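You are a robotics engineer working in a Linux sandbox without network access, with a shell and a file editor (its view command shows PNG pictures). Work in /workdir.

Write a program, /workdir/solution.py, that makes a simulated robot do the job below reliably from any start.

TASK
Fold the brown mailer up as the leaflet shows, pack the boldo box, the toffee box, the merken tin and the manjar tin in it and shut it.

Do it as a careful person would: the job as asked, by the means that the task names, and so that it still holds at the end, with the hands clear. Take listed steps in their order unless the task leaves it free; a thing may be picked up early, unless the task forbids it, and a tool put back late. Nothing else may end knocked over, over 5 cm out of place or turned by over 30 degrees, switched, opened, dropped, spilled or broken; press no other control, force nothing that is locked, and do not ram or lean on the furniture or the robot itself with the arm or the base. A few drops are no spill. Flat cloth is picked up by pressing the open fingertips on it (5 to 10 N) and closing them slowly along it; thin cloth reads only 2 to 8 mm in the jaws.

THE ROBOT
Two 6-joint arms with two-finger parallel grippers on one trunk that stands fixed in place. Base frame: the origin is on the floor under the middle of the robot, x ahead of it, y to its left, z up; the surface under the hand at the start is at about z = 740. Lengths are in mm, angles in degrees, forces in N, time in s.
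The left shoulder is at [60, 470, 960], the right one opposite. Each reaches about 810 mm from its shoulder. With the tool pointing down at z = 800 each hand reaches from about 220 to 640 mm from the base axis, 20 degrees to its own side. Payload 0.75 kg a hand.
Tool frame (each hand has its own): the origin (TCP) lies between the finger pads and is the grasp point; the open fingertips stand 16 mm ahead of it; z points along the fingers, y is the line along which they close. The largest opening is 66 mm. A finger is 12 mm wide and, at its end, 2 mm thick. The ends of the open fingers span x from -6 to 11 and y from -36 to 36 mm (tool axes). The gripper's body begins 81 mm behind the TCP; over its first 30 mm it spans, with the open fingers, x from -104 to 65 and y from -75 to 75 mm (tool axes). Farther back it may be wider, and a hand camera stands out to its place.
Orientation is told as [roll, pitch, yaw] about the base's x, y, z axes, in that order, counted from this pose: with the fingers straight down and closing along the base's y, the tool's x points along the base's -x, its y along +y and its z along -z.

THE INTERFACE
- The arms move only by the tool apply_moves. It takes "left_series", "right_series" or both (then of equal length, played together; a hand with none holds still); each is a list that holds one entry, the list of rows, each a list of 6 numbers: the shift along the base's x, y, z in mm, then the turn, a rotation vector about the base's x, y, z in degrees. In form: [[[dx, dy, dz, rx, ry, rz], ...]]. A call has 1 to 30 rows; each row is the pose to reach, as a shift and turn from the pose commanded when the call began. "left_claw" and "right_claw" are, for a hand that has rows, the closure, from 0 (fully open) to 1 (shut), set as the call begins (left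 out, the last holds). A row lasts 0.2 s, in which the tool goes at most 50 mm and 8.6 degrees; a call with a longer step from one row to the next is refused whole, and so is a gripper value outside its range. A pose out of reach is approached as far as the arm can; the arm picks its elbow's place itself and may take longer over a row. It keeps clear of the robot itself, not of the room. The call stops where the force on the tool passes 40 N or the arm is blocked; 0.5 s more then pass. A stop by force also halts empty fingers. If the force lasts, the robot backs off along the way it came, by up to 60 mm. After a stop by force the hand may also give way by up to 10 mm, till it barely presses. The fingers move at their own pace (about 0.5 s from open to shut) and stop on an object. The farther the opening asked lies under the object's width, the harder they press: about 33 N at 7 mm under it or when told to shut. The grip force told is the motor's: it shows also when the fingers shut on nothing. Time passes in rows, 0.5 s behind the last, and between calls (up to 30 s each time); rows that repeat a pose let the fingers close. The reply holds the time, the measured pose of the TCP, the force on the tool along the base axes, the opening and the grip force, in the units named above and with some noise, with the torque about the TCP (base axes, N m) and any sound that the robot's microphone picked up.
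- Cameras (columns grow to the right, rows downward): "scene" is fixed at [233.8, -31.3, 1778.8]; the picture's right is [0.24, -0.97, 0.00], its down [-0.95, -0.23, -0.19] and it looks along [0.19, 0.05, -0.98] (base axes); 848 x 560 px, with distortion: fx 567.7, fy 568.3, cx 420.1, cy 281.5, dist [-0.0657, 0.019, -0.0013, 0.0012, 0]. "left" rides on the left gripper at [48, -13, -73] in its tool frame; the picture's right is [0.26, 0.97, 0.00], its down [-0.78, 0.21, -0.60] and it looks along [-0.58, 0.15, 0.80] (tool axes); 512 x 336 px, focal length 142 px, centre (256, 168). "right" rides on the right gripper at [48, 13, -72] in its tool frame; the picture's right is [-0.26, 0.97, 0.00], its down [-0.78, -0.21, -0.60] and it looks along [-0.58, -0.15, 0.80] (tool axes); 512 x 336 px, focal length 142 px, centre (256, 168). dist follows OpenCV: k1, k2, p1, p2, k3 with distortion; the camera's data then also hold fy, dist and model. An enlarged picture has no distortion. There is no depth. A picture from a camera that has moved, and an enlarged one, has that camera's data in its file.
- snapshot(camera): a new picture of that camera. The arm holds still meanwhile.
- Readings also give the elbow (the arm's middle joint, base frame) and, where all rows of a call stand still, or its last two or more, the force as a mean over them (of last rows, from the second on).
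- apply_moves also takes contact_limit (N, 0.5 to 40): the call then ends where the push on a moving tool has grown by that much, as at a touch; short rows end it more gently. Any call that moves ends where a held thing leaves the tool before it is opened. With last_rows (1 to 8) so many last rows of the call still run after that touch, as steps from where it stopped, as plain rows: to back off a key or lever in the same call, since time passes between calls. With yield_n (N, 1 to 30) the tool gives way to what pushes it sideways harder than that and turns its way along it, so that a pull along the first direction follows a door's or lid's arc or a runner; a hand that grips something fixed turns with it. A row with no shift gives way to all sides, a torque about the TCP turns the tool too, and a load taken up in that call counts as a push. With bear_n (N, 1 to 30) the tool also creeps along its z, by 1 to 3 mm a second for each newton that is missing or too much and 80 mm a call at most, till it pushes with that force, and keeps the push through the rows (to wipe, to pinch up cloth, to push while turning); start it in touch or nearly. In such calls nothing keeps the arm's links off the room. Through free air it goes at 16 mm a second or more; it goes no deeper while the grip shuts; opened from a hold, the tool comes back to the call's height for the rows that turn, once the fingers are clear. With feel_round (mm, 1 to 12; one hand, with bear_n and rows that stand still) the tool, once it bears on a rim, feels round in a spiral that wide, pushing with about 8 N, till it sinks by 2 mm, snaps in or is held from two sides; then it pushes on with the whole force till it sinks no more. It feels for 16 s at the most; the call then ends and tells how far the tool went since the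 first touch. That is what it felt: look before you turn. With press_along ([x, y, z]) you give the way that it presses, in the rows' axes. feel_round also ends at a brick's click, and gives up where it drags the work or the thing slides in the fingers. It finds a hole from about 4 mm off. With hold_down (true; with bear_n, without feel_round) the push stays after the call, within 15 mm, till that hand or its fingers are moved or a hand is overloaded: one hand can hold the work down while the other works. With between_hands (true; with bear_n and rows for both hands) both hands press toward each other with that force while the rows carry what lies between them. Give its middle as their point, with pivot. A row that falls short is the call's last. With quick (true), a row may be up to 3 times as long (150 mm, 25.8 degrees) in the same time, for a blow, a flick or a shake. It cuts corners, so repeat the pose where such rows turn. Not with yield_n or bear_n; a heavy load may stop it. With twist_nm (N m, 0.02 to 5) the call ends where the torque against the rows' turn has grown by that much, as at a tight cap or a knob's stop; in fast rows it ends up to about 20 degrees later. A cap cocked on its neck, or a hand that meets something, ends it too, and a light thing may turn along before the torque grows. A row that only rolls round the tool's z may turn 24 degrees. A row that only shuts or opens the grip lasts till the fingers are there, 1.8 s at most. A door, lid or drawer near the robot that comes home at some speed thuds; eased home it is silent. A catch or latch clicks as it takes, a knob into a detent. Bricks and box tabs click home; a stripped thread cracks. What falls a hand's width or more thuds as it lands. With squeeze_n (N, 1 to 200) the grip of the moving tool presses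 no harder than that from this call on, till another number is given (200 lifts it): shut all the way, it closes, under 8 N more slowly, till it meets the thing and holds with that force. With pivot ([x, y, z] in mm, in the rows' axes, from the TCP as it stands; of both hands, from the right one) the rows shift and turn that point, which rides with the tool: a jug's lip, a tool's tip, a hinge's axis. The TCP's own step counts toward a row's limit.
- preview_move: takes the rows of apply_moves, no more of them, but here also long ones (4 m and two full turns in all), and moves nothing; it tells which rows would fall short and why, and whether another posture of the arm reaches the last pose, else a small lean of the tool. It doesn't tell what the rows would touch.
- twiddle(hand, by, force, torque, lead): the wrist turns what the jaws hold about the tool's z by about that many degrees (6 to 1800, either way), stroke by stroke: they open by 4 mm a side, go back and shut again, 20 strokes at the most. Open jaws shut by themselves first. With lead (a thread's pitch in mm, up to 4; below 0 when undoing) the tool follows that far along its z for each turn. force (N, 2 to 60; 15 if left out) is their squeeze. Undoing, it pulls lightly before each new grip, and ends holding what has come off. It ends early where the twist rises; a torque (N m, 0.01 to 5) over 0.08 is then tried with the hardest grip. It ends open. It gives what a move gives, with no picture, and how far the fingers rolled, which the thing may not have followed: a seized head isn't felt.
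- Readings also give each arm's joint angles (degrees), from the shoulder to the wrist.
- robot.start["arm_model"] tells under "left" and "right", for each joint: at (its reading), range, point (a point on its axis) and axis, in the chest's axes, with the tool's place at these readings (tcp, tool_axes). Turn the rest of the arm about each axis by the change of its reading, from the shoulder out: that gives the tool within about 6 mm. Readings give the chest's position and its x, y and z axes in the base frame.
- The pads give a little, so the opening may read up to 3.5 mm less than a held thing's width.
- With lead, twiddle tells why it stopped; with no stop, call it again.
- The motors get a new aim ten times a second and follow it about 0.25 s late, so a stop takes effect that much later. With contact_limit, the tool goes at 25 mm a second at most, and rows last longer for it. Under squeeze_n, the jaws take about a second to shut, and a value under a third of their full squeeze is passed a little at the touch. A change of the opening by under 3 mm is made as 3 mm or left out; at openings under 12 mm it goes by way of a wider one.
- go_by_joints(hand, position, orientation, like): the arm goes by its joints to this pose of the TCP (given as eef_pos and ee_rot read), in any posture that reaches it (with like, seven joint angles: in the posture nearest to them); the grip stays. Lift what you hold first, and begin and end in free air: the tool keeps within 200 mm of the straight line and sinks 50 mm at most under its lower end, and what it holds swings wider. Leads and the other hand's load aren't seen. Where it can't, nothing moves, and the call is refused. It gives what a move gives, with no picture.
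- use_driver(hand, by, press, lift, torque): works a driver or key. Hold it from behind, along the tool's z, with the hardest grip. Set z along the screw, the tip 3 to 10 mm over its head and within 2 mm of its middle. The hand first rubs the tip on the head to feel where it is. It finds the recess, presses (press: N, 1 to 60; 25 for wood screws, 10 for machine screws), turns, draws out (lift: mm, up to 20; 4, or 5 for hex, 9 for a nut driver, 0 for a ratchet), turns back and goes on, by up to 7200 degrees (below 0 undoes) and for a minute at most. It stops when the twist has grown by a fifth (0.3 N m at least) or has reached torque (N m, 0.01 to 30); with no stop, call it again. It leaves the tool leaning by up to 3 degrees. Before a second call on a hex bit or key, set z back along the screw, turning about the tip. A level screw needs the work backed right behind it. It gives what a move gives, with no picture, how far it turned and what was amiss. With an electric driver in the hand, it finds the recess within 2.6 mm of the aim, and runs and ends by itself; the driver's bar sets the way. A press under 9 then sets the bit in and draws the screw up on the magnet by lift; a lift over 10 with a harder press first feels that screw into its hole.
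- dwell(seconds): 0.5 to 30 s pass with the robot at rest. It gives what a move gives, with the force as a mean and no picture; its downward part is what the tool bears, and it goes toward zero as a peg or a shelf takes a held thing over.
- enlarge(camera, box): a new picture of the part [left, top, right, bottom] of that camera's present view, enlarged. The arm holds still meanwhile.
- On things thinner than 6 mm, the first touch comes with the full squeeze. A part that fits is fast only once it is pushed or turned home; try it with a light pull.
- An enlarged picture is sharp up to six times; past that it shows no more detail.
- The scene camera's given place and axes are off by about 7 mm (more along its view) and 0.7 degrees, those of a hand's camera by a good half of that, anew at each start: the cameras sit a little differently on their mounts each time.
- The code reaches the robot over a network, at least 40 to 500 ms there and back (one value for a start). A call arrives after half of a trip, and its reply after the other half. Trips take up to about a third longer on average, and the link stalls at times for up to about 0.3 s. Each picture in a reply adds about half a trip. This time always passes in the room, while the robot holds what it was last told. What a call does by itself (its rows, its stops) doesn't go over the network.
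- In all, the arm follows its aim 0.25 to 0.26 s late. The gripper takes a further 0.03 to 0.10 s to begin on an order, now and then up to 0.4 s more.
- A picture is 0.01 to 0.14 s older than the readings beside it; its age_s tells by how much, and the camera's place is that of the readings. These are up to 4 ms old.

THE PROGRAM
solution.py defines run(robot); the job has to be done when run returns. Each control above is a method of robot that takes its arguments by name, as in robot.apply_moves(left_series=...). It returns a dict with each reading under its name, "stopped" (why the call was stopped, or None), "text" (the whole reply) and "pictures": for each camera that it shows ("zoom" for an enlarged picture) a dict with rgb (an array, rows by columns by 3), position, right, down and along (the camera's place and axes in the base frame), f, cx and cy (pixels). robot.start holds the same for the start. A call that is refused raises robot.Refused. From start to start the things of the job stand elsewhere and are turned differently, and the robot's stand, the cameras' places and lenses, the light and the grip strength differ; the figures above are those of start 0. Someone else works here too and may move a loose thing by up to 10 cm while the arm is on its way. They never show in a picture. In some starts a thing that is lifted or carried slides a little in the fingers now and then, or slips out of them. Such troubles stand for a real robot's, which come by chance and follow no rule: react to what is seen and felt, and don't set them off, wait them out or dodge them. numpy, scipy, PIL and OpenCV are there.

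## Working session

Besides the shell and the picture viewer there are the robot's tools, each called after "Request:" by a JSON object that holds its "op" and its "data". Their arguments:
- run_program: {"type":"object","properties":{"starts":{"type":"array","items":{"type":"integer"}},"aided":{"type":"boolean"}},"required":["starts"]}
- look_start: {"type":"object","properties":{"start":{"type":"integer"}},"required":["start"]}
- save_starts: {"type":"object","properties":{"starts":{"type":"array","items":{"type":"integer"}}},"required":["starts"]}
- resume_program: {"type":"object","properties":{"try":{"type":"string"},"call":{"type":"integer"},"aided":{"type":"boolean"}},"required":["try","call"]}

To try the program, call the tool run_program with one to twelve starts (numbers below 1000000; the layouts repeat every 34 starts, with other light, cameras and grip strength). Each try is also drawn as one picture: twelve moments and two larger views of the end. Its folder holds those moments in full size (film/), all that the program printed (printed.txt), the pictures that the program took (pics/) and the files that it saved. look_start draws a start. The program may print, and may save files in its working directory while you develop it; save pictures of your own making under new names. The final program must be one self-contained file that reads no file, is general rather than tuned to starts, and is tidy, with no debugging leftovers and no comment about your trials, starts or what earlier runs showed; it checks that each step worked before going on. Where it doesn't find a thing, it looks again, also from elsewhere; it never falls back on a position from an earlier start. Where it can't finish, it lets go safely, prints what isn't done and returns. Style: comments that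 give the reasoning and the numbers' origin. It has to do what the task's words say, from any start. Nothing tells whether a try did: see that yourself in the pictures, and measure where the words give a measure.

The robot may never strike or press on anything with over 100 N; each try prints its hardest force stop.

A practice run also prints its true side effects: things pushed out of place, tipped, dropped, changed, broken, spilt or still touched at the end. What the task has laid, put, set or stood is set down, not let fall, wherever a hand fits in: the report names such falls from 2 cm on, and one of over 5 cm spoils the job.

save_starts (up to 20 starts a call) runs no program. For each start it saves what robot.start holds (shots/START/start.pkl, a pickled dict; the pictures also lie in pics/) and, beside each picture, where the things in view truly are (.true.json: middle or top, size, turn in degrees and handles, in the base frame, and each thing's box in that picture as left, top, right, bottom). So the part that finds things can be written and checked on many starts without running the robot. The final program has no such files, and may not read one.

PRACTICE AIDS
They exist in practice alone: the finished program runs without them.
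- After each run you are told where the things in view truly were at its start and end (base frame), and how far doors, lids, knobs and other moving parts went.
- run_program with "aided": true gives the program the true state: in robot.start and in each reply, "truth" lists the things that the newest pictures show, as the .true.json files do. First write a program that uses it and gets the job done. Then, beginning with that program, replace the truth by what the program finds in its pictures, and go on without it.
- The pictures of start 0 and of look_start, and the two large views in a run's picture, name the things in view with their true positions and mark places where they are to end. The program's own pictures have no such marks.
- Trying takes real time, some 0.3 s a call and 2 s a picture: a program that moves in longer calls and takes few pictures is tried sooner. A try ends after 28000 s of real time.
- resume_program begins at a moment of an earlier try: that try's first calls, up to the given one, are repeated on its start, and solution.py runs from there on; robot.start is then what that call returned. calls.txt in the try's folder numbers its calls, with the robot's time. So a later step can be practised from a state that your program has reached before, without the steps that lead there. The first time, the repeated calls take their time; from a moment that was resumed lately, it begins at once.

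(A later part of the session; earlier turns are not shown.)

```bash
cd /workdir; cat src/p5_job.py
```

```text
# ---------------------------------------------------------------- the job

# Where the floor's middle has to lie (x, y, turn, tolerance) for the arms to reach the work without
# meeting the robot's base: for the back wall, the front wall, the ears and side walls, and the lid.
FOR_BACK, FOR_FRONT, FOR_SIDES, FOR_LID = (308, 30, -2, 13), (385, 15, -9, 13), (388, 0, 0, 10), (407, 0, 0, 8)
# The goods wait within these bounds of x and of y to their side; the hands never come low there.
WAITING = (450, 570), (365, 485)
# The fingers need 18 mm beside a side wall, which leaves the goods little room. So each is lowered where
# there is room all round (u, v) and then slid on (u, v), the boldo box pushing the toffee box to the end.
# The last number is how far the hand leans toward the robot to clear the lid.
PACKING = {'toffee box': ((0, 38), (0, 38), 10), 'boldo box': ((0, -20), (0, 12), 10),
           'manjar tin': ((10, -46), (27, -46), 25), 'merken tin': ((-27, -45), (-25, -45), 0)}
WALL = {1: 'back', -1: 'front'}
SET_TIME = 29       # a crease keeps 0.6 of its widest fold when held this long, and 0.5 if let go at once


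def finger(point, R, width, toward):
    """The tip that puts the end of one finger, the one on the side toward, at the point."""
    return point - R[:, 1] * np.sign(R[:, 1] @ toward) * width / 2


def ray(out, angle):
    """The direction that rises by the angle from the level direction out."""
    return np.cos(np.radians(angle)) * out + np.sin(np.radians(angle)) * Z


def corner(R, direction):
    """How far the shut fingertips' corner (14 by 4 mm) stands out from their middle in that direction."""
    return 7 * abs(direction @ R[:, 0]) + 2 * abs(direction @ R[:, 1])


def side_tool(m, s, tilt, lead):
    """Jaws that close across the side wall, camera to the back; the hand leans out by tilt and to the front by lead."""
    return rot(m.along(1, 0), -s * tilt) @ rot(m.along(0, 1), -lead) @ tool(m.yaw, 0, 180)


def ramp(x, points, values):
    return float(np.interp(x, points, values))


class Job:
    """In the methods, s is the side (1 left, -1 right) and e the end (1 back, -1 front)."""

    def __init__(self, robot):
        self.rig = Rig(robot)
        self.eyes = Eyes(self.rig)
        self.mailer = None
        self.goods = {}
        self.holding = False            # whether the working hand has a good
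        self.earlier_clicks = 0         # those heard before the last side wall was raised
        self.working = 'left'

    def go(self, hand, way, speed=100, jaws=None, **options):
        self.working = hand
        self.rig.move({hand: way}, speed, jaws, **options)

    # ------------------------------------------------------------ looking

    def look(self, folds=None, busy=None):
        """Measure the mailer, with the hands that aren't busy parked and pointing at it. folds are
        the changes that are expected."""
        hands = [hand for hand in HANDS if hand != busy]
        for hand in hands:
            arm = self.rig.arm[hand]
            wrist = arm.true(arm.parked)[0] - DOWN @ arm.wrist
            x, y, z = self.mailer.at(15, 0, 50) - wrist
            R = tool(np.degrees(np.arctan2(y, x)), np.degrees(np.arctan2(np.hypot(x, y), -z)), -90 * SIDE[hand])
            self.rig.park(hand)
            self.rig.swing(hand, arm.posture(wrist + R @ arm.wrist, R, False))
        self.mailer = self.eyes.measure([*hands, 'scene'], self.mailer, folds or {})

    def locate_blank(self):
        """Find the blank with the scene camera, with the arms out to the sides or else raised."""
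        for x, y, z in ((250, 560, 1000), (400, 640, 900), (300, 330, 1150)):
            for hand, s in SIDE.items():
                self.rig.swing(hand, self.rig.arm[hand].posture(vec(x, s * y, z), DOWN, False))
            view = self.eyes.view('scene')
            self.mailer = find_blank(view)
            if self.mailer:
                self.eyes.scene, self.eyes.card['scene'] = view.pose, view.card
                return view
        raise Failed('the flat mailer is not to be seen')

    def calibrate(self, thorough):
        """Calibrate the arms on the blank, in postures like those of the work."""
        # Heading, tilt and spin of the left hand, its wrist's way, the point (u, v) it aims at, and from how far.
        rough = [(-90, 0, -90, 0, 110, 110, 190), (-60, 25, -90, 0, 60, 60, 180), (-100, 35, 0, 0, 90, 100, 170),
                 (-20, 15, 0, 0, 150, 130, 150), (-90, 15, 90, 0, 100, 140, 140)]
        fine = [(-88, 45, -90, 0, 50, -20, 280), (-90, 15, 180, 0, 40, 130, 140), (-90, 0, 90, 0, 70, 100, 130),
                (-115, 48, 90, 0, 130, 90, 150), (-70, 50, 90, 0, 60, 70, 150), (-105, 60, 0, 0, 170, 30, 220),
                (-90, 22, 0, 0, 110, 20, 200), (-90, 5, -90, 0, 170, 190, 150),
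                (-90, 10, 90, 1, 70, 170, 120), (-95, 50, 90, 1, 70, 90, 160), (-120, 35, 180, 1, 60, 110, 150)]
        m = self.mailer
        for hand, s in SIDE.items():
            poses = []
            for heading, tilt, spin, flipped, u, v, far in fine if thorough else rough:
                R = tool(s * heading, tilt, s * spin)
                poses.append((m.at(u, s * v) - far * R[:, 2], R, bool(flipped)))
            self.eyes.calibrate(hand, m, poses)
        # Reach and the base's place go by the arms' readings, so the frame is shifted to agree with those.
        middle = {arm: arm.posture(vec(350, 100 * SIDE[hand], 780), DOWN, False) for hand, arm in self.rig.arm.items()}
        shift = np.mean([arm.true(q)[0] - arm.chain(q)[0] for arm, q in middle.items()], 0)[:2]
        for arm in self.rig.arm.values():
            arm.correct(arm.fix - np.r_[np.zeros(17), shift, np.zeros(4)])
        self.mailer = Mailer(m.origin - (*shift, 0), m.yaw)
        self.eyes.scene = (self.eyes.scene[0] - (*shift, 0), self.eyes.scene[1])
        self.eyes.place_scene(self.mailer)

    def until(self, what, done, step, folds, place=None, tries=4):
        """Do a step, with the mailer at its place, till it is seen to be done. folds are the changes
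        expected of it; None if it has nothing to do with the mailer."""
        for _ in range(tries):
            if done():
                return
            if place:
                self.bring(place)
            try:
                step()
            except Failed as trouble:
                print(f'{what}: {trouble}; looking again')
                self.let_go()
            if folds is not None:
                self.look(folds)
        if not done():
            raise Failed(f'{what} did not work in {tries} tries')

    def fold(self, name, least, step, folds, place):
        self.until(f'folding the {name}', lambda: self.mailer.folds[name] > least, step, folds, place)

    def let_go(self):
        """Set down what is carried, take the push off both hands, open them a little and draw them
        back, the working one first."""
        for hand in sorted(HANDS, key=lambda hand: hand != self.working):
            arm = self.rig.arm[hand]
            while self.holding and arm.width > 15 and arm.aim[0][2] > max(TABLE + 8, arm.tip[2] - 6):
                self.go(hand, [(arm.aim[0] - 8 * Z, None)], 40)
            self.holding = False
            if np.abs(arm.aim_q - arm.parked)[:3].max() > 8 and arm.tip[2] < TABLE + 250 and abs(arm.tip[1]) < 520:
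                self.go(hand, [(arm.tip, arm.R)], hold=2)
                self.go(hand, [(None, None)], jaws=arm.width + 16, hold=3)
                self.go(hand, [(arm.tip - 40 * arm.R[:, 2] + 50 * Z, None)], 80)
                self.rig.park(hand)

    # ------------------------------------------------------------ the goods

    def search(self, name):
        """Look for a good with the scene camera, then with the hands' cameras from above."""
        found = self.eyes.good('scene', name)
        first = 1 if 'box' in name else -1
        for s, x, y in [(s, x, y) for s in (first, -first) for x, y in ((450, 300), (560, 330), (330, 300), (450, 130), (420, 450))]:
            if found:
                break
            R = tool(0, ramp(x, (400, 560), (0, 25)))
            self.rig.approach(HAND[s], [(vec(x, s * y, TABLE) - 250 * R[:, 2], R)], OPEN)
            found = self.eyes.good(HAND[s], name)
            self.rig.park(HAND[s])
        if not found:
            raise Failed(f'the {name} is not to be seen')
        self.goods[name] = found

    def grasp(self, good, hand, leads, yaw):
        """A pose in reach that takes the good by its width, 14 mm under its top, and the hand's heading.
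        Of those that lean least, the one is taken that needs the least turn to the heading yaw (the left
        hand's; the right one's is its mirror image)."""
        arm, yaw = self.rig.arm[hand], SIDE[hand] * yaw
        tip = good.centre + (good.height / 2 - 14) * Z
        headings = yaw + np.arange(-180, 180, 20) if good.round else good.yaw + vec(0, 180)
        for roll, lead in [(roll, lead) for roll in (0, 10, -10, 18, -18) for lead in leads]:
            for heading in sorted(headings, key=lambda a: abs((a - yaw + 180) % 360 - 180)):
                R = side_tool(Mailer(tip, heading), 1, roll, lead)
                if all(arm.posture(tip + back, R, False) is not None for back in (12 * R[:, 2], 90 * Z)):
                    return tip, R, heading
        raise Failed(f'the {good.name} lies out of reach')

    def pick(self, name, leads, yaw):
        """Take a good, after a last look from above it. Returns the hand and its heading."""
        for _ in range(6):
            good = self.goods[name]
            hand = HAND[1 if good.centre[1] > 0 else -1]
            arm = self.rig.arm[hand]
            tip, R, _ = self.grasp(good, hand, leads, yaw)
            self.rig.approach(hand, [(tip + 90 * Z, R), (tip + 70 * Z, R)], OPEN)
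            seen = self.eyes.good(hand, name)
            if not seen:
                self.rig.park(hand)
                self.search(name)
                continue
            self.goods[name] = seen
            tip, Q, heading = self.grasp(seen, hand, leads, yaw)
            if np.linalg.norm(seen.centre - good.centre) > 25 or np.linalg.norm(rvec(Q @ R.T)) > 30:
                continue
            self.go(hand, [(tip + 32 * Z, Q)], 120, free=True)
            self.go(hand, [(tip, Q)], 80)
            if np.linalg.norm(arm.tip - tip) < 7:
                self.go(hand, [(tip, Q)], jaws=0, hold=5)
                self.holding = abs(arm.width - seen.width + 1.5) < 4
                if self.holding:
                    return hand, heading
            self.go(hand, [(arm.tip, None)], jaws=OPEN, hold=3)
            self.go(hand, [(tip + 70 * Z, None)])
        raise Failed(f'the {name} could not be taken')

    def carry(self, hand, way, speed=150, **options):
        width = self.rig.arm[hand].width
        self.go(hand, way, speed, carrying=True, **options)
        if self.rig.arm[hand].width < width - 6:
            raise Failed('it has slipped out')

    def set_down(self, hand, tip, R):
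        """Lower the good till it stands, open just enough to free it, and rise."""
        arm = self.rig.arm[hand]
        self.carry(hand, [(tip, R), (tip, R, -3 * Z)], 60)
        self.holding = False
        self.go(hand, [(arm.tip, None)], jaws=arm.width + 8, hold=4)
        self.go(hand, [(arm.tip + 75 * Z, R)], 120)

    def put_aside(self, name):
        """Set a good on the nearest waiting place that leaves room for the fingers (100 mm to the next
        good). It is carried just over the others' tops."""
        hand, _ = self.pick(name, (0, 12, -12, 24, -24, 34, -34), 180)
        s, good, (tip, R) = SIDE[hand], self.goods[name], self.rig.arm[hand].aim
        others = [other.centre[:2] for other in self.goods.values() if other is not good]
        spots = [vec(x, s * y, tip[2]) for x in np.linspace(*WAITING[0], 5) for y in np.linspace(*WAITING[1], 5)]
        goal = max((p for p in spots if self.rig.arm[hand].posture(p + 75 * Z, R, False) is not None), default=spots[0],
                   key=lambda p: min(100, *np.linalg.norm(others - p[:2], axis=1)) - 0.01 * np.linalg.norm(p[:2] - (470, s * 380)))
        self.carry(hand, [(tip + 38 * Z, R), (goal + 38 * Z, R)])
        self.set_down(hand, goal, R)
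        self.goods[name] = Good(name, (*goal[:2], good.centre[2]), good.yaw, good.order)
        self.rig.park(hand)

    def waits(self, name):
        x, y, _ = self.goods[name].centre
        return all(low - 5 < value < high + 5 for value, (low, high) in zip((x, abs(y)), WAITING))

    def make_room(self):
        for name in GOODS:
            if name not in self.goods:
                self.search(name)
        for name in GOODS:
            self.until(f'putting the {name} aside', lambda: self.waits(name), lambda: self.put_aside(name), None, tries=5)

    def pack(self, name):
        """The wrist can roll only one way round to the box, so the turn is made in two halves."""
        (u, v), final, lead = PACKING[name]
        m = self.mailer
        hand, heading = self.pick(name, (lead,), 30 if self.goods[name].round else 90)
        arm, s = self.rig.arm[hand], SIDE[hand]
        tip, R = arm.aim
        half = rot(Z, (m.yaw - s * ((s * heading + 60) % 360 - 60)) / 2)
        z, Q = CARD + tip[2] - TABLE, half @ half @ R
        beside = m.at(-15, s * 185, z + 35)
        way = [(tip + 38 * Z, R), ((tip + 38 * Z + beside) / 2, half @ R), (beside, Q), (beside + 33 * Z, Q), (m.at(u, v, z + 68), Q)]
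        self.carry(hand, way)
        # If it lands on something, the places round about are tried, and then others along the box.
        for du, dv in [(0, 0), (0, -7), (0, 7), (-6, 0), (6, 0)] + [(0, other - v) for other in (-46, -15, 15, 46)]:
            self.carry(hand, [(m.at(u + du, v + dv, z + 38), Q)], free=True)
            self.rig.settle(hand, 1.2)
            self.carry(hand, [(m.at(u + du, v + dv, z + 2), Q)], 50)
            if arm.tip[2] < TABLE + z + 11:
                goal = m.at(*(final if abs(dv) < 8 else (u, v + dv)), z)
                self.carry(hand, [(goal + 2 * Z, Q)], 40)
                self.set_down(hand, goal, Q)
                return self.go(hand, [(beside + 60 * Z, Q)], 150)
            self.carry(hand, [(m.at(u + du, v + dv, z + 38), Q)])
        self.carry(hand, way[::-1])
        raise Failed('there is no room for it')

    # ------------------------------------------------------------ holding and moving the mailer

    def pin(self, s, u, v, force, tilt=20):
        """Press the floor onto the table with the shut fingertips."""
        m, hand = self.mailer, HAND[s]
        R = tool(m.yaw - 90 * s, tilt, 180)
        self.rig.approach(hand, [(m.at(u, s * (v + 30), 110), R), (m.at(u, s * v, 15), R)], 0)
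        self.go(hand, [(m.at(u, s * v, CARD + corner(R, Z)), R), (None, None, -force * Z)], 60)

    def unpin(self, s):
        tip, R = self.rig.arm[HAND[s]].aim
        self.go(HAND[s], [(tip, R), (tip - 120 * R[:, 2], R)], 120)

    def hold_wall(self, s):
< truncated lines 284-507 >
....along(0, s)
        crease, length = m.at(-15, s * TOP, CARD / 2), INNER_END - TOP

        def pose(angle, back=0):
            under = max(angle, 69)
            tip = crease + length * ray(out, angle) - ramp(angle, (70, 150), (21, 10)) * ray(out, under) - 3 * ray(out, under + 90)
            return tip + back * out, side_tool(m, s, ramp(angle, (70, 150), (44, 25)), 0)

        self.pin(-s, -22, 38, 14, 22)
        tip, R = pose(24, 45)
        self.rig.approach(hand, [(tip + 95 * Z, R), (tip + 25 * Z, R)], 0, True)
        self.go(hand, [pose(24, 20)], 80, free=True)
        self.go(hand, [pose(angle) for angle in np.linspace(24, 150, 19)], 50)
        self.rig.wait(10)
        self.go(hand, [pose(angle) for angle in np.linspace(150, 75, 7)] + [pose(75, 25), (pose(75, 45)[0] + 50 * Z, None)], 80)
        self.unpin(-s)

    def crease_outer(self, s):
        """Take the standing inner wall by its faces and lift the outer wall by it, to leave that sloping.
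        At a lean of 27 degrees the hand comes near the other one."""
        m, hand, out = self.mailer, HAND[s], self.mailer.along(0, s)
        outer, top, inner = (f'{hand} {name}' for name in ('outer', 'top', 'inner'))
        start, bent = m.folds[outer], m.folds[top] + m.folds[inner]

        def pose(angle, force=0, back=0):
            tilt = max(-27, 90 - angle - bent)
            k, R = m.but({outer: angle, top: 90 - tilt - angle, inner: 0}), side_tool(m, s, tilt, 0)
            return k.on(inner, -15, s * (TOP + 32)) - back * R[:, 2], R, force * ray(out, angle + 90)

        self.pin(-s, -22, 38, 14, 22)
        self.rig.approach(hand, [pose(start, 0, 100), pose(start, 0, 45)], 40)
        self.go(hand, [pose(start)], 80, free=True)
        self.go(hand, [pose(start)], jaws=0, hold=4)
        self.go(hand, [pose(angle, 5) for angle in np.linspace(start, 52, 9)], 40)
        self.rig.wait(20)
        self.go(hand, [pose(angle) for angle in np.linspace(52, 31, 4)], 40)
        self.release(hand, 30, [-50 * pose(31)[1][:, 2], 90 * Z])
        self.unpin(-s)

    def stands(self, s):
        """A side wall stays upright only on its tabs."""
        return self.mailer.folds[f'{HAND[s]} outer'] > 82

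    def clicked(self):
        """Whether both tabs of the side wall in hand have been heard."""
        return self.rig.clicks - self.earlier_clicks > 1

    def right_walls(self, s):
        """Press on both ears of one side: that holds the box and draws the front and back walls upright."""
        m, hand = self.mailer, HAND[s]
        R = tool(m.yaw - 90 * s, 46)

        def pose(share, up=0, force=0):
            k = m.but({wall: m.folds[wall] + share * (95 - m.folds[wall]) for wall in WALL.values()})
            a, b = (k.on(f'{hand} {wall} ear', e * 107, s * (EAR + 34)) for e, wall in WALL.items())
            tip = (a + b) / 2 + up * Z + 6 * R[:, 2] + 9.3 * R[:, 0] * np.sign(R[2, 0])
            return (tip, R, -force * Z), np.linalg.norm(a - b) - 2

        self.rig.approach(hand, [pose(0, 70)[0], pose(0, 12)[0]], pose(0)[1])
        self.go(hand, [pose(0)[0], pose(0, 0, 14)[0]], 40)
        for share in (1 / 3, 2 / 3, 1):
            way, jaws = pose(share, 0, 14)
            self.go(hand, [way], 40, jaws, hold=3)

    def insist(self, hand, way, along, within, **options):
        """Follow a way, then push harder along one direction, 16 N at most, till the tip is at its end."""
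        arm = self.rig.arm[hand]
        self.go(hand, way, 40, **options)
        for _ in range(3):
            miss = along * (along @ (arm.aim[0] - arm.tip))
            if np.linalg.norm(miss) > within:
                push = arm.push + miss       # the arm gives by about 1 mm per N
                self.go(hand, [(None, None, push * min(1, 16 / np.linalg.norm(push)))], 40)

    def latch(self, s):
        """One finger stands the outer wall up, the other rolls the inner wall down over the ears; the
        jaws shut on both and push till the two tabs have clicked."""
        m, hand, out, outer = self.mailer, HAND[s], self.mailer.along(0, s), f'{HAND[s]} outer'
        arm, start = self.rig.arm[hand], m.folds[outer]

        def pad(point, tilt, width, push=0 * Z):
            R = side_tool(m, s, tilt, -16)
            return finger(point, R, width, out), R, push

        def arc(angle, depth=16, off=0):
            point = m.but({outer: angle}).on(outer, -35, s * (TOP - depth), -CARD / 2 - off)
            return pad(point, ramp(angle, (45, 88), (52, 35)), 44, -ramp(angle, (start, 85), (0, 3)) * out)

        def down(depth):
            return m.at(-35, s * (OUTER + CARD / 2 + ramp(depth, (20, 40), (1, 0))), CARD / 2 + TOP - OUTER - depth)

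        # Upright, the wrist comes near its stop.
        lean = next((tilt for tilt in (-1, 1, 3, 5) if arm.posture(*pad(down(46), tilt, 24)[:2], True) is not None), 7)
        (self.hold_wall if self.stands(-s) else self.right_walls)(-s)
        if self.stands(s):
            self.rig.approach(hand, [pad(down(-70), 12, 34), pad(down(-15), 8, 34)], 34, True)
        else:
            self.earlier_clicks = self.rig.clicks
            tip, R, _ = arc(start, 0, 8)
            self.rig.approach(hand, [(tip + 50 * out + 70 * Z, R), (tip + 42 * out + 8 * Z, R), (tip + 20 * out + 5 * Z, R)], 44, True)
            self.go(hand, [arc(start, 0, 6), arc(start, 17, 4)], 40)
            self.insist(hand, [arc(angle) for angle in np.linspace(start, 89, 8)], out, 1.5)
            self.insist(hand, [pad(down(20), lean + 9, 44, out * (out @ arm.push))], out, 0.8)
            self.go(hand, [pad(down(34), lean + 4, 40)], 40, 40, hold=2)
        self.insist(hand, [pad(down(46), lean, 34)], Z, 2, jaws=34, hold=2)
        self.go(hand, [pad(down(46), lean, 24)], 40, 24, hold=3)
        self.go(hand, [pad(down(46), lean, 9)], 40, 0, hold=16)
        for force in (12, 18, 24, 28, 32):
            if not self.clicked():
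                self.go(hand, [(None, None, -force * Z)], 40, hold=10)
        self.go(hand, [(None, None)], 40, hold=2)
        self.go(hand, [(arm.tip, arm.R)], 40, arm.width + 16, hold=3)
        self.go(hand, [(arm.tip + 60 * Z, side_tool(m, s, lean + 3, -16)), (arm.tip + m.along(-20, 20 * s, 100), side_tool(m, s, 15, -16))], 60)
        if self.stands(-s):
            self.release(HAND[-s], 30, [100 * Z])
        else:
            other = self.rig.arm[HAND[-s]]
            self.go(HAND[-s], [(other.tip, other.R), (other.tip - 25 * out + 12 * Z, None), (other.tip - 90 * out + 60 * Z, None)], 60)

    # ------------------------------------------------------------ the lid

    def on_tuck(self, s, folds, back=0):
        """The pose in which the hand of side s has the tuck by its faces, near the crease."""
        k = self.mailer.but(folds)
        R = rot(k.along(0, -1), k.folds['back'] + k.folds['lid'] + k.folds['tuck'] - 90) @ tool(k.yaw - 90 * s, 17)
        return k.on('tuck', TUCK + 14, s * 35) - back * R[:, 2], R

    def hold_tuck(self, s):
        hand, out, (tip, R) = HAND[s], self.mailer.along(0, s), self.on_tuck(s, {})
        self.rig.approach(hand, [(tip - 20 * R[:, 2] + 130 * out, R), (tip - 12 * R[:, 2] + 75 * out, R)], 36)
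        self.go(hand, [(tip, R)], 80, free=True)
        self.rig.settle(hand)
        self.go(hand, [(tip, R)], jaws=0, hold=4)
        self.go(hand, [(tip, R, -8 * Z)])

    def bend_tuck(self):
        """Crease the tuck, then bring the lid forward by it, so that it is left leaning over the box."""
        def pose(lid, tuck, force):
            return *self.on_tuck(1, {'lid': lid, 'tuck': tuck}), -force * Z

        m = self.mailer
        self.hold_tuck(1)
        self.go('left', [pose(m.folds['lid'], tuck, 8) for tuck in np.linspace(m.folds['tuck'], 105, 13)], 60)
        self.rig.wait(10)
        self.go('left', [pose(lid, 105 - lid * 54 / 42, 10) for lid in np.linspace(m.folds['lid'], 42, 10)], 50)
        self.rig.wait(10)
        self.go('left', [pose(lid, 51, 5) for lid in np.linspace(42, 25, 4)], 50)
        back = -55 * self.rig.arm['left'].R[:, 2]
        self.release('left', 36, [back, back + m.along(0, 130)])

    def shut(self):
        """The right hand straddles the lid's front crease: one finger bends the tuck in while the other
        brings the lid down. The left hand stops the box from behind."""
        m, backward = self.mailer, self.mailer.along(1, 0)
        lid0, tuck0 = m.folds['lid'], m.folds['tuck']

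        def axes(pitch):
            return rot(m.along(0, -1), pitch) @ tool(m.yaw + 90, 22)

        def straddle(lid, tuck, pitch=None, off=0, reach=30):
            k = m.but({'lid': lid, 'tuck': tuck})
            outside, upside = (-k.frame(name)[0][:, 2] for name in ('tuck', 'lid'))
            point = k.on('tuck', TUCK + reach, 8, -CARD / 2) + off * outside
            if pitch is None:       # so that the rear finger lies on the lid
                pitch = lid - 90 + np.degrees(np.arcsin((k.on('lid', TUCK, 8, -CARD / 2 - 2.5) - point) @ upside / 52))
            R = axes(pitch)
            # The creases resist with 5 N mm per degree till they yield, the tuck's at 230 N mm.
            on_tuck = min(5 * (tuck - tuck0), 230) / 30
            on_lid = max(0, min(5.5 * (lid - lid0), 2.7 * lid) - on_tuck * (30 + (TUCK - LID) * np.cos(np.radians(tuck)))) / 58
            return finger(point + 7 * abs(outside @ R[:, 0]) * outside, R, 52, -backward), R, -on_tuck * outside - on_lid * upside

        def press(lid, force, reach, pitch, up=0):
            R = axes(pitch)
            return finger(m.but({'lid': lid}).on('lid', LID + reach, 8, -CARD / 2) + (2.5 + up) * Z, R, OPEN, backward), R, -force * Z

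        def follow(way, stopped=True, jaws=None):
            """A millimetre at the fingers is a degree at the lid, so each miss is made up for, 14 mm at most."""
            for _ in range(3):
                ways = {'right': [(tip + bias, R, push) for tip, R, push in way]}
                if stopped:
                    ways['left'] = [(stop, Q, -max(0, push @ backward - 1.5) * backward) for _, _, push in way]
                self.rig.move(ways, 30, jaws)
                way, miss = way[-1:], way[-1][0] - self.rig.arm['right'].tip
                if np.linalg.norm(miss) < 2.5:
                    break
                bias[:] = (bias + 0.7 * miss) / max(1, np.linalg.norm(bias + 0.7 * miss) / 14)

        low, bias = max(46, lid0 - 4), np.zeros(3)
        tip, R, _ = straddle(lid0, tuck0, 0, 10)
        self.rig.approach('right', [(tip + m.along(-20, -70, 25), R), (tip, R)], 52)
        self.rig.settle('right')
        follow([straddle(lid0 + share * (low - lid0), tuck0 + 15 * share, 0) for share in np.linspace(0, 1, 5)], False)
        stop, Q = m.at(FRONT + 12.4, 12, 48), rot(m.along(0, 1), 20) @ tool(m.yaw - 90, 44, -90)
        away = stop + m.along(20, 120, 100)
        self.rig.approach('left', [(away, Q), (stop + 12 * backward, Q)], 0)
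        self.rig.settle('left')
        self.go('left', [(stop, Q)], 30)
        follow([straddle(low, tuck0 + 22, -4), straddle(low, 90, -8)])
        # The tuck passes the front wall's top at a lid angle of 63 degrees; 3 mm too deep do no harm.
        for steps in (((low + 1, 100), (low + 4, 114)), ((57, 114),), ((62, 114),), ((69, 107),)):
            follow([straddle(lid, tuck, off=-3) for lid, tuck in steps])
        follow([straddle(75, 103, reach=22)])
        self.rig.move({'right': [press(76, 4, 58, 5)], 'left': [(stop, Q)]}, 30, OPEN)
        self.go('left', [(stop + 8 * backward, None), (away, None)])
        self.rig.park('left')
        self.go('right', [press(82, 5, 62, 0), press(90, 8, 66, -8), press(90, 15, 66, -8)], 30)
        self.rig.wait(30)
        self.go('right', [press(90, 0, 66, -8), press(90, 0, 66, -8, 80), (press(90, 0, 66, -8, 110)[0] + m.along(0, -120), None)], 60)

    # ------------------------------------------------------------ all of it

    def prepare(self):
        view = self.locate_blank()
        for name in GOODS:
            found, miss = find_good(view, name, view.card)
            if miss < 3.5:
                self.goods[name] = found
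        self.calibrate(False)
        self.make_room()
        self.look()
        self.bring(FOR_BACK)
        self.calibrate(True)
        self.look()

    def end_wall(self, e):
        place, ear = FOR_BACK if e > 0 else FOR_FRONT, f'left {WALL[e]} ear'
        self.fold(ear, 12, lambda: self.lift_ear(e), {ear: 22}, place)
        self.fold(WALL[e], 62, lambda: self.raise_wall(e), {WALL[e]: 77, ear: 20}, place)

    def ears(self, s):
        names = [f'{HAND[s]} {wall} ear' for wall in WALL.values()]
        self.until(f'folding the {HAND[s]} ears', lambda: min(self.mailer.folds[name] for name in names) > 68,
                   lambda: self.push_ears(s), dict.fromkeys(names, 83) | dict.fromkeys(WALL.values(), 74), FOR_SIDES)

    def side_wall(self, s):
        outer, top, inner = (f'{HAND[s]} {name}' for name in ('outer', 'top', 'inner'))
        for least, step, expected in ((20, self.lift_inner, 30), (70, self.crease_top, 80)):
            self.until(f'folding the {inner} wall', lambda: self.mailer.folds[top] + self.mailer.folds[inner] > least,
                       lambda: step(s), {top: expected, inner: 3}, FOR_SIDES)
        self.fold(outer, 20, lambda: self.crease_outer(s), {outer: 30, top: 75}, FOR_SIDES)
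        upright = {outer: 90, top: 81, inner: 98} | {f'{HAND[s]} {wall} ear': 89 for wall in WALL.values()} | dict.fromkeys(WALL.values(), 88)
        self.until(f'latching the {HAND[s]} wall', lambda: self.stands(s) and self.clicked(), lambda: self.latch(s), upright, FOR_SIDES)

    def steps(self):
        yield 'making room', self.prepare
        for e, wall in WALL.items():
            yield f'the {wall} wall', lambda: self.end_wall(e)
        for s, hand in HAND.items():
            yield f'the {hand} ears', lambda: self.ears(s)
        for s, hand in HAND.items():
            yield f'the {hand} wall', lambda: self.side_wall(s)
        for name in PACKING:
            yield f'packing the {name}', lambda: self.until(f'packing the {name}', lambda: name in self.eyes.packed, lambda: self.pack(name), {}, FOR_LID)
        for s, hand in HAND.items():
            yield f'the {hand} wing', lambda: self.fold(f'{hand} wing', 80, lambda: self.push_wing(s), {f'{hand} wing': 91}, FOR_LID)
        yield 'the tuck', lambda: self.fold('tuck', 40, self.bend_tuck, {'tuck': 55, 'lid': 23}, FOR_LID)
        yield 'shutting the lid', lambda: self.fold('lid', 86, self.shut, {'lid': 91, 'tuck': 90}, None)


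def run(robot):
    job = Job(robot)
    for what, step in job.steps():
        try:
            step()
        except (Failed, robot.Refused) as trouble:
            print(f'Not done: {what}, and all after it ({trouble}).')
            try:
                job.let_go()
            except (Failed, robot.Refused):
                print('The hands could not be drawn back.')
            return
    print('The mailer is folded, packed and shut.')
```

```bash
cd /workdir; sed -n 280,512p src/p5_job.py
```

```text
        tip, R = self.rig.arm[HAND[s]].aim
        self.go(HAND[s], [(tip, R), (tip - 120 * R[:, 2], R)], 120)

    def hold_wall(self, s):
        """Take a finished side wall and press the box onto the table by it."""
        m, hand = self.mailer, HAND[s]
        tip, R = m.at(-20, s * 100, 35), side_tool(m, s, 0, 0)
        self.rig.approach(hand, [(tip + 90 * Z, R), (tip + 40 * Z, R)], 30)
        self.go(hand, [(tip, R)], 80, free=True)
        self.go(hand, [(tip, R)], jaws=0, hold=4)
        self.go(hand, [(tip, R, -14 * Z)])

    def release(self, hand, jaws, way):
        """Take the push off, open, and leave along shifts from where the hand is."""
        arm = self.rig.arm[hand]
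        self.go(hand, [(None, None)])
        self.go(hand, [(arm.tip, None)], jaws=jaws, hold=3)
        self.go(hand, [(arm.tip + shift, None) for shift in way])

    def drag(self, goal):
        """Slide the flat card under both hands' fingertips. They press where the hands, 150 mm wide,
        stay clear of the robot's base, which ends at x = 170."""
        m, spots = self.mailer, {}
        for hand, s in SIDE.items():
            spots[hand] = next(((u, s * v) for u, v in ((0, 178), (30, 178), (85, 128)) if min(m.at(u, s * v)[0], goal.at(u, s * v)[0]) > 282), (165, s * 80))

        def way(hand, share, z, force=0):
            k = Mailer(m.origin + share * (goal.origin - m.origin), m.yaw + share * (goal.yaw - m.yaw))
            ahead = goal.at(*spots[hand]) - m.at(*spots[hand])
            pull = 0.35 * ahead / max(15, np.linalg.norm(ahead)) * (share > 0)     # the card's friction on the table
            return k.at(*spots[hand], z), tool(-95 * SIDE[hand], 13, 180), force * (pull - Z)

        for hand, s in SIDE.items():
            tip, R, _ = way(hand, 0, 15)
            self.rig.approach(hand, [(tip + m.along(0, 40 * s, 120), R), (tip + 50 * Z, R), (tip, R)], 0)
        self.rig.move({h: [way(h, 0, CARD + 2), way(h, 0, CARD + 2, 14)] for h in HANDS}, 50)
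        felt = {h: arm.tip[2] - TABLE for h, arm in self.rig.arm.items()}      # the first calibration leaves some mm
        self.rig.move({h: [way(h, share, felt[h], 14) for share in (0, 0.1, 0.3, 0.5, 0.75, 1)] for h in HANDS}, 50)
        for _ in range(3):
            miss = {h: (way(h, 1, 0)[0] - arm.tip) * (1, 1, 0) for h, arm in self.rig.arm.items()}
            if max(np.linalg.norm(d) for d in miss.values()) < 3:
                break
            self.rig.move({h: [(arm.aim[0] + 0.8 * miss[h], None, arm.push)] for h, arm in self.rig.arm.items()}, 30)
        self.rig.move({h: [(arm.tip, None), (arm.tip + goal.along(0, 30 * SIDE[h], 90), None)] for h, arm in self.rig.arm.items()}, 80)

    def shift(self, goal):
        """Slide the box by its front wall."""
        m, hand = self.mailer, 'right'

        def pose(k, back=0):
            R = rot(k.along(0, 1), m.folds['front'] - 90) @ rot(k.along(1, 0), 8) @ tool(k.yaw, 0, -90)
            return k.on('front', -FRONT - 30, -60) - back * R[:, 2], R

        self.rig.approach(hand, [pose(m, 90), pose(m, 40)], 24)
        self.go(hand, [pose(m)], 80, free=True)
        self.go(hand, [pose(m)], jaws=0, hold=4)
        self.go(hand, [pose(goal)], 40, free=True)
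        self.rig.settle(hand)
        self.release(hand, 24, [-90 * pose(goal)[1][:, 2]])

    def bring(self, place):
        """Bring the mailer to a place; a degree counts as 3 mm. If it resists, twice the tolerance will do."""
        def miss():
            return np.abs(vec(1, 1, 3) * (vec(*self.mailer.origin[:2], self.mailer.yaw) - place[:3])).max() / place[3]

        def slide():
            goal = Mailer((*place[:2], TABLE), place[2], self.mailer.folds)
            (self.shift if goal.folds['front'] > 55 else self.drag)(goal)
            self.mailer = goal

        try:
            self.until('moving the mailer', lambda: miss() < 1, slide, {})
        except Failed:
            if miss() > 2:
                raise

    # ------------------------------------------------------------ front and back wall

    def lift_edge(self, s, crease, length, top):
        """Crease a flat flap: one finger's pad pushes on its edge toward the crease and follows its arc to
        the angle top. The pad leans to get under the edge, and then stands up, or the edge would slide up it."""
        m, hand, out = self.mailer, HAND[s], self.mailer.along(0, s)
        arm = self.rig.arm[hand]

        def pad(angle, force=0, off=0):
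            R = tool(m.yaw - 90 * s, ramp(angle, (10, 45), (8, -2)), -90 * s)
            point = crease + (length + off) * ray(out, angle) - CARD / 2 * ray(out, angle + 90)
            return finger(point, R, OPEN, out), R, -force * ray(out, angle)

        edge, R, _ = pad(0)
        self.rig.approach(hand, [(edge + 90 * Z, R), (edge + 40 * Z, R)], OPEN)
        for gap in (4.5, 8, 6):
            beside = edge + gap * out
            self.go(hand, [(beside + 10 * Z, R)], free=True)
            self.go(hand, [(beside, R), (beside, R, -5 * Z), (edge, R, -6 * Z - 5 * out)], 40, hold=2)
            # The pad sticks on the table; it slides on to the edge only while the push on the table fades.
            self.go(hand, [(edge, R, -down * Z - 8 * out) for down in (6, 5, 4, 3, 2, 1)], 40, hold=1)
            self.go(hand, [pad(angle, 8) for angle in (0, 1, 2, 3.5, 5, 10, 15)], 40, hold=2)
            if out @ (arm.aim[0] - arm.tip) < 8:        # else the finger has slid over the card
                break
            self.go(hand, [(arm.tip + 10 * Z, R)])
        else:
            raise Failed('the finger slides off the edge')
        self.go(hand, [pad(angle, ramp(angle, (20, 65), (8, 5))) for angle in np.linspace(20, top, 10)], 40, hold=12)
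        self.go(hand, [pad(0.75 * top, 3), pad(0.5 * top, 0, 3), pad(0.38 * top, 0, 13)], 50)
        self.go(hand, [(arm.aim[0] + 70 * Z, None)])

    def lift_ear(self, e):
        """Give the left ear of a flat wall a slope, so that the jaws can take it."""
        self.pin(-1, 70 if e > 0 else -50, 60, 14)
        self.lift_edge(1, self.mailer.at(80 * e, EAR, CARD / 2), 51.2, 51)
        self.unpin(-1)

    def tilt_wall(self, e):
        """Take the sloping ear by its two edges and roll the wall up by it, as far as the table lets the
        hand lean. The other hand then pins the floor, which the lid's weight would tip up."""
        m, arm, out, ear = self.mailer, self.rig.arm['left'], self.mailer.along(e, 0), f'left {WALL[e]} ear'
        lean, spin, v, top = (-5, 90, 124, 58) if e > 0 else (25, -90, 120, 54)
        R, crease, start = rot(m.along(1, 0), -lean) @ tool(m.yaw, 0, spin), m.at(e * FRONT, v, CARD / 2), m.folds[WALL[e]]
        near, far = ((m.on(ear, e * u, v) - crease) @ out for u in (59.5, 111))

        def pose(roll, force=0, back=0):
            turn = rot(cross(out, Z), roll)
            return crease + turn @ ((near + far) / 2 * out + (CARD / 2 + 7 * abs(R[2, 0])) * Z - back * R[:, 2]), turn @ R, -force * Z

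        self.rig.approach('left', [pose(0, 0, 90)], far - near + 14)
        self.go('left', [pose(0, 0, 10)], 80, free=True)
        self.go('left', [pose(0, 0, 1)], 40)
        self.go('left', [pose(0, 0, 1)], 40, far - near - 14, hold=5, squeeze_n=20)
        if abs(arm.width - far + near) > 6:
            raise Failed('the jaws missed the ear')
        self.go('left', [pose(roll, 10) for roll in np.r_[0:10:2.5, np.linspace(10, top, 5)]], 60)
        self.pin(-1, *((15, 85) if e > 0 else (-25, 70)), 10)
        self.rig.wait(15)
        rest = 0.55 * (start + top) - start + 8
        self.go('left', [pose(roll, 10) for roll in np.linspace(top, rest, 5)], 60)
        self.go('left', [pose(rest, 4)], 60, arm.width + 7, hold=3)
        self.go('left', [pose(rest, 0, 12)], 60)
        self.go('left', [pose(rest, 0, 70), (pose(rest, 0, 70)[0] + 30 * Z, R)])

    def raise_wall(self, e):
        """With the wall tilted, one finger gets under the ear. The jaws take its faces and bend the
        wall to 140 degrees, so that it springs back to about upright."""
        self.tilt_wall(e)
        self.look({WALL[e]: 25}, 'right')
        m, arm = self.mailer, self.rig.arm['left']
        if m.folds[WALL[e]] < 15:
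            raise Failed('the wall stayed flat')
        lean, v = (33, 131) if e > 0 else (37, 128)
        R = rot(m.along(1, 0), -lean) @ tool(m.yaw, 0, 90 * e)

        def pose(angle, force=0, back=0):
            turn = rot(m.along(0, -e), angle - 90)
            return m.at(e * FRONT, v, CARD / 2) + turn @ (36 * Z - back * R[:, 2]), turn @ R, -force * Z

        self.rig.approach('left', [pose(70, 0, 110), pose(55, 0, 70)], OPEN, e > 0)
        self.go('left', [pose(51, 0, 35)], 60, free=True)
        self.go('left', [pose(49, 0, 10), pose(47)], 40)
        self.go('left', [pose(49)], 25, 30, hold=4)
        self.go('left', [pose(51)], 25, 0, hold=6)
        self.go('left', [pose(57, 6)], 40)
        self.unpin(-1)
        self.rig.park('right')
        self.go('left', [pose(angle, 6) for angle in np.linspace(57, 141, 13)], 60)
        self.rig.wait(SET_TIME)
        self.go('left', [pose(angle, 6) for angle in np.linspace(141, 84, 8)] + [pose(84)], 60)
        self.go('left', [pose(82)], 60, 36, hold=3)
        self.go('left', [pose(82, 0, 50), (pose(82, 0, 110)[0] + m.along(0, 30), None)])

    # ------------------------------------------------------------ ears and wings

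    def sweep(self, hand, pose, start, top):
        """Push a flap in to the angle top with the shut fingertips; pose(angle, off, back, returning)
        is theirs, off from the card and drawn back by so many mm."""
        self.rig.approach(hand, [pose(start, 10, 100), pose(start, 10, 45)], 0)
        self.go(hand, [pose(start, 8)], 60, free=True)
        self.go(hand, [pose(angle) for angle in np.linspace(start, top, 13)], 50)
        self.rig.wait(SET_TIME)
        self.go(hand, [pose(angle, 0, 0, True) for angle in np.linspace(top, 85, 6)] + [pose(75, 4, back, True) for back in (0, 100)], 120)

    def push_ear(self, s, e):
        """The push comes low on the ear, where it does not lay the wall over; the wall rights itself under it."""
        m, wall, ear = self.mailer, WALL[e], f'{HAND[s]} {WALL[e]} ear'
        start = m.folds[ear]

        def pose(angle, off=0, back=0, returning=False):
            k = m.but({ear: angle, wall: ramp(angle, (start, start + 25), (m.folds[wall], 88))})
            outside = -k.frame(ear)[0][:, 2]
            R = tool(m.yaw - s * (90 + e * ramp(angle, (0, 140), (15, -20) if e > 0 else (10, 0))), 48, 90 * s)
            height = 13 if returning else ramp(angle, (80, 135), (24, 16))
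            return k.on(ear, e * (FRONT + height), s * (EAR + 37), -CARD / 2) + outside * (corner(R, outside) + off) - back * R[:, 2], R

        self.sweep(HAND[s], pose, start, 145)

    def push_ears(self, s):
        self.pin(-s, -12, 10, 14, 25)
        for e in WALL:
            if self.mailer.folds[f'{HAND[s]} {WALL[e]} ear'] < 68:
                self.push_ear(s, e)
        self.unpin(-s)

    def push_wing(self, s):
        """A wing that stays under 86 degrees catches on the side wall when the lid comes down."""
        m, wing = self.mailer, f'{HAND[s]} wing'

        def pose(angle, off=0, back=0, returning=False):
            k = m.but({wing: angle})
            outside = -k.frame(wing)[0][:, 2]
            R = tool(m.yaw - s * (90 + ramp(angle, (0, 140), (22, -15))), 62)
            return k.on(wing, 178, s * (WING + 37), -CARD / 2) + outside * (corner(R, outside) + off) - back * R[:, 2], R

        self.hold_tuck(-s)
        self.sweep(HAND[s], pose, m.folds[wing], 154)
        back, out = -self.rig.arm[HAND[-s]].R[:, 2], m.along(0, -s)
        self.release(HAND[-s], 36, [15 * back + 50 * out, 20 * back + 130 * out])

    # ------------------------------------------------------------ side walls

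    def lift_inner(self, s):
        """Give the flat inner wall a slope, so that the fingers get under it."""
        self.pin(-s, -22, 38, 14, 22)
        self.lift_edge(s, self.mailer.at(-20, s * TOP, CARD / 2), INNER_END - TOP, 65)
        self.unpin(-s)

    def crease_top(self, s):
        """Bend the inner wall over to 150 degrees while the outer wall lies flat. Once the wall is up,
        no finger could start these creases."""
        m, hand, out = self.mailer, HAND[s], self.mailer.along(0, s)
        crease, length = m.at(-15, s * TOP, CARD / 2), INNER_END - TOP

        def pose(angle, back=0):
            under = max(angle, 69)
            tip = crease + length * ray(out, angle) - ramp(angle, (70, 150), (21, 10)) * ray(out, under) - 3 * ray(out, under + 90)
```

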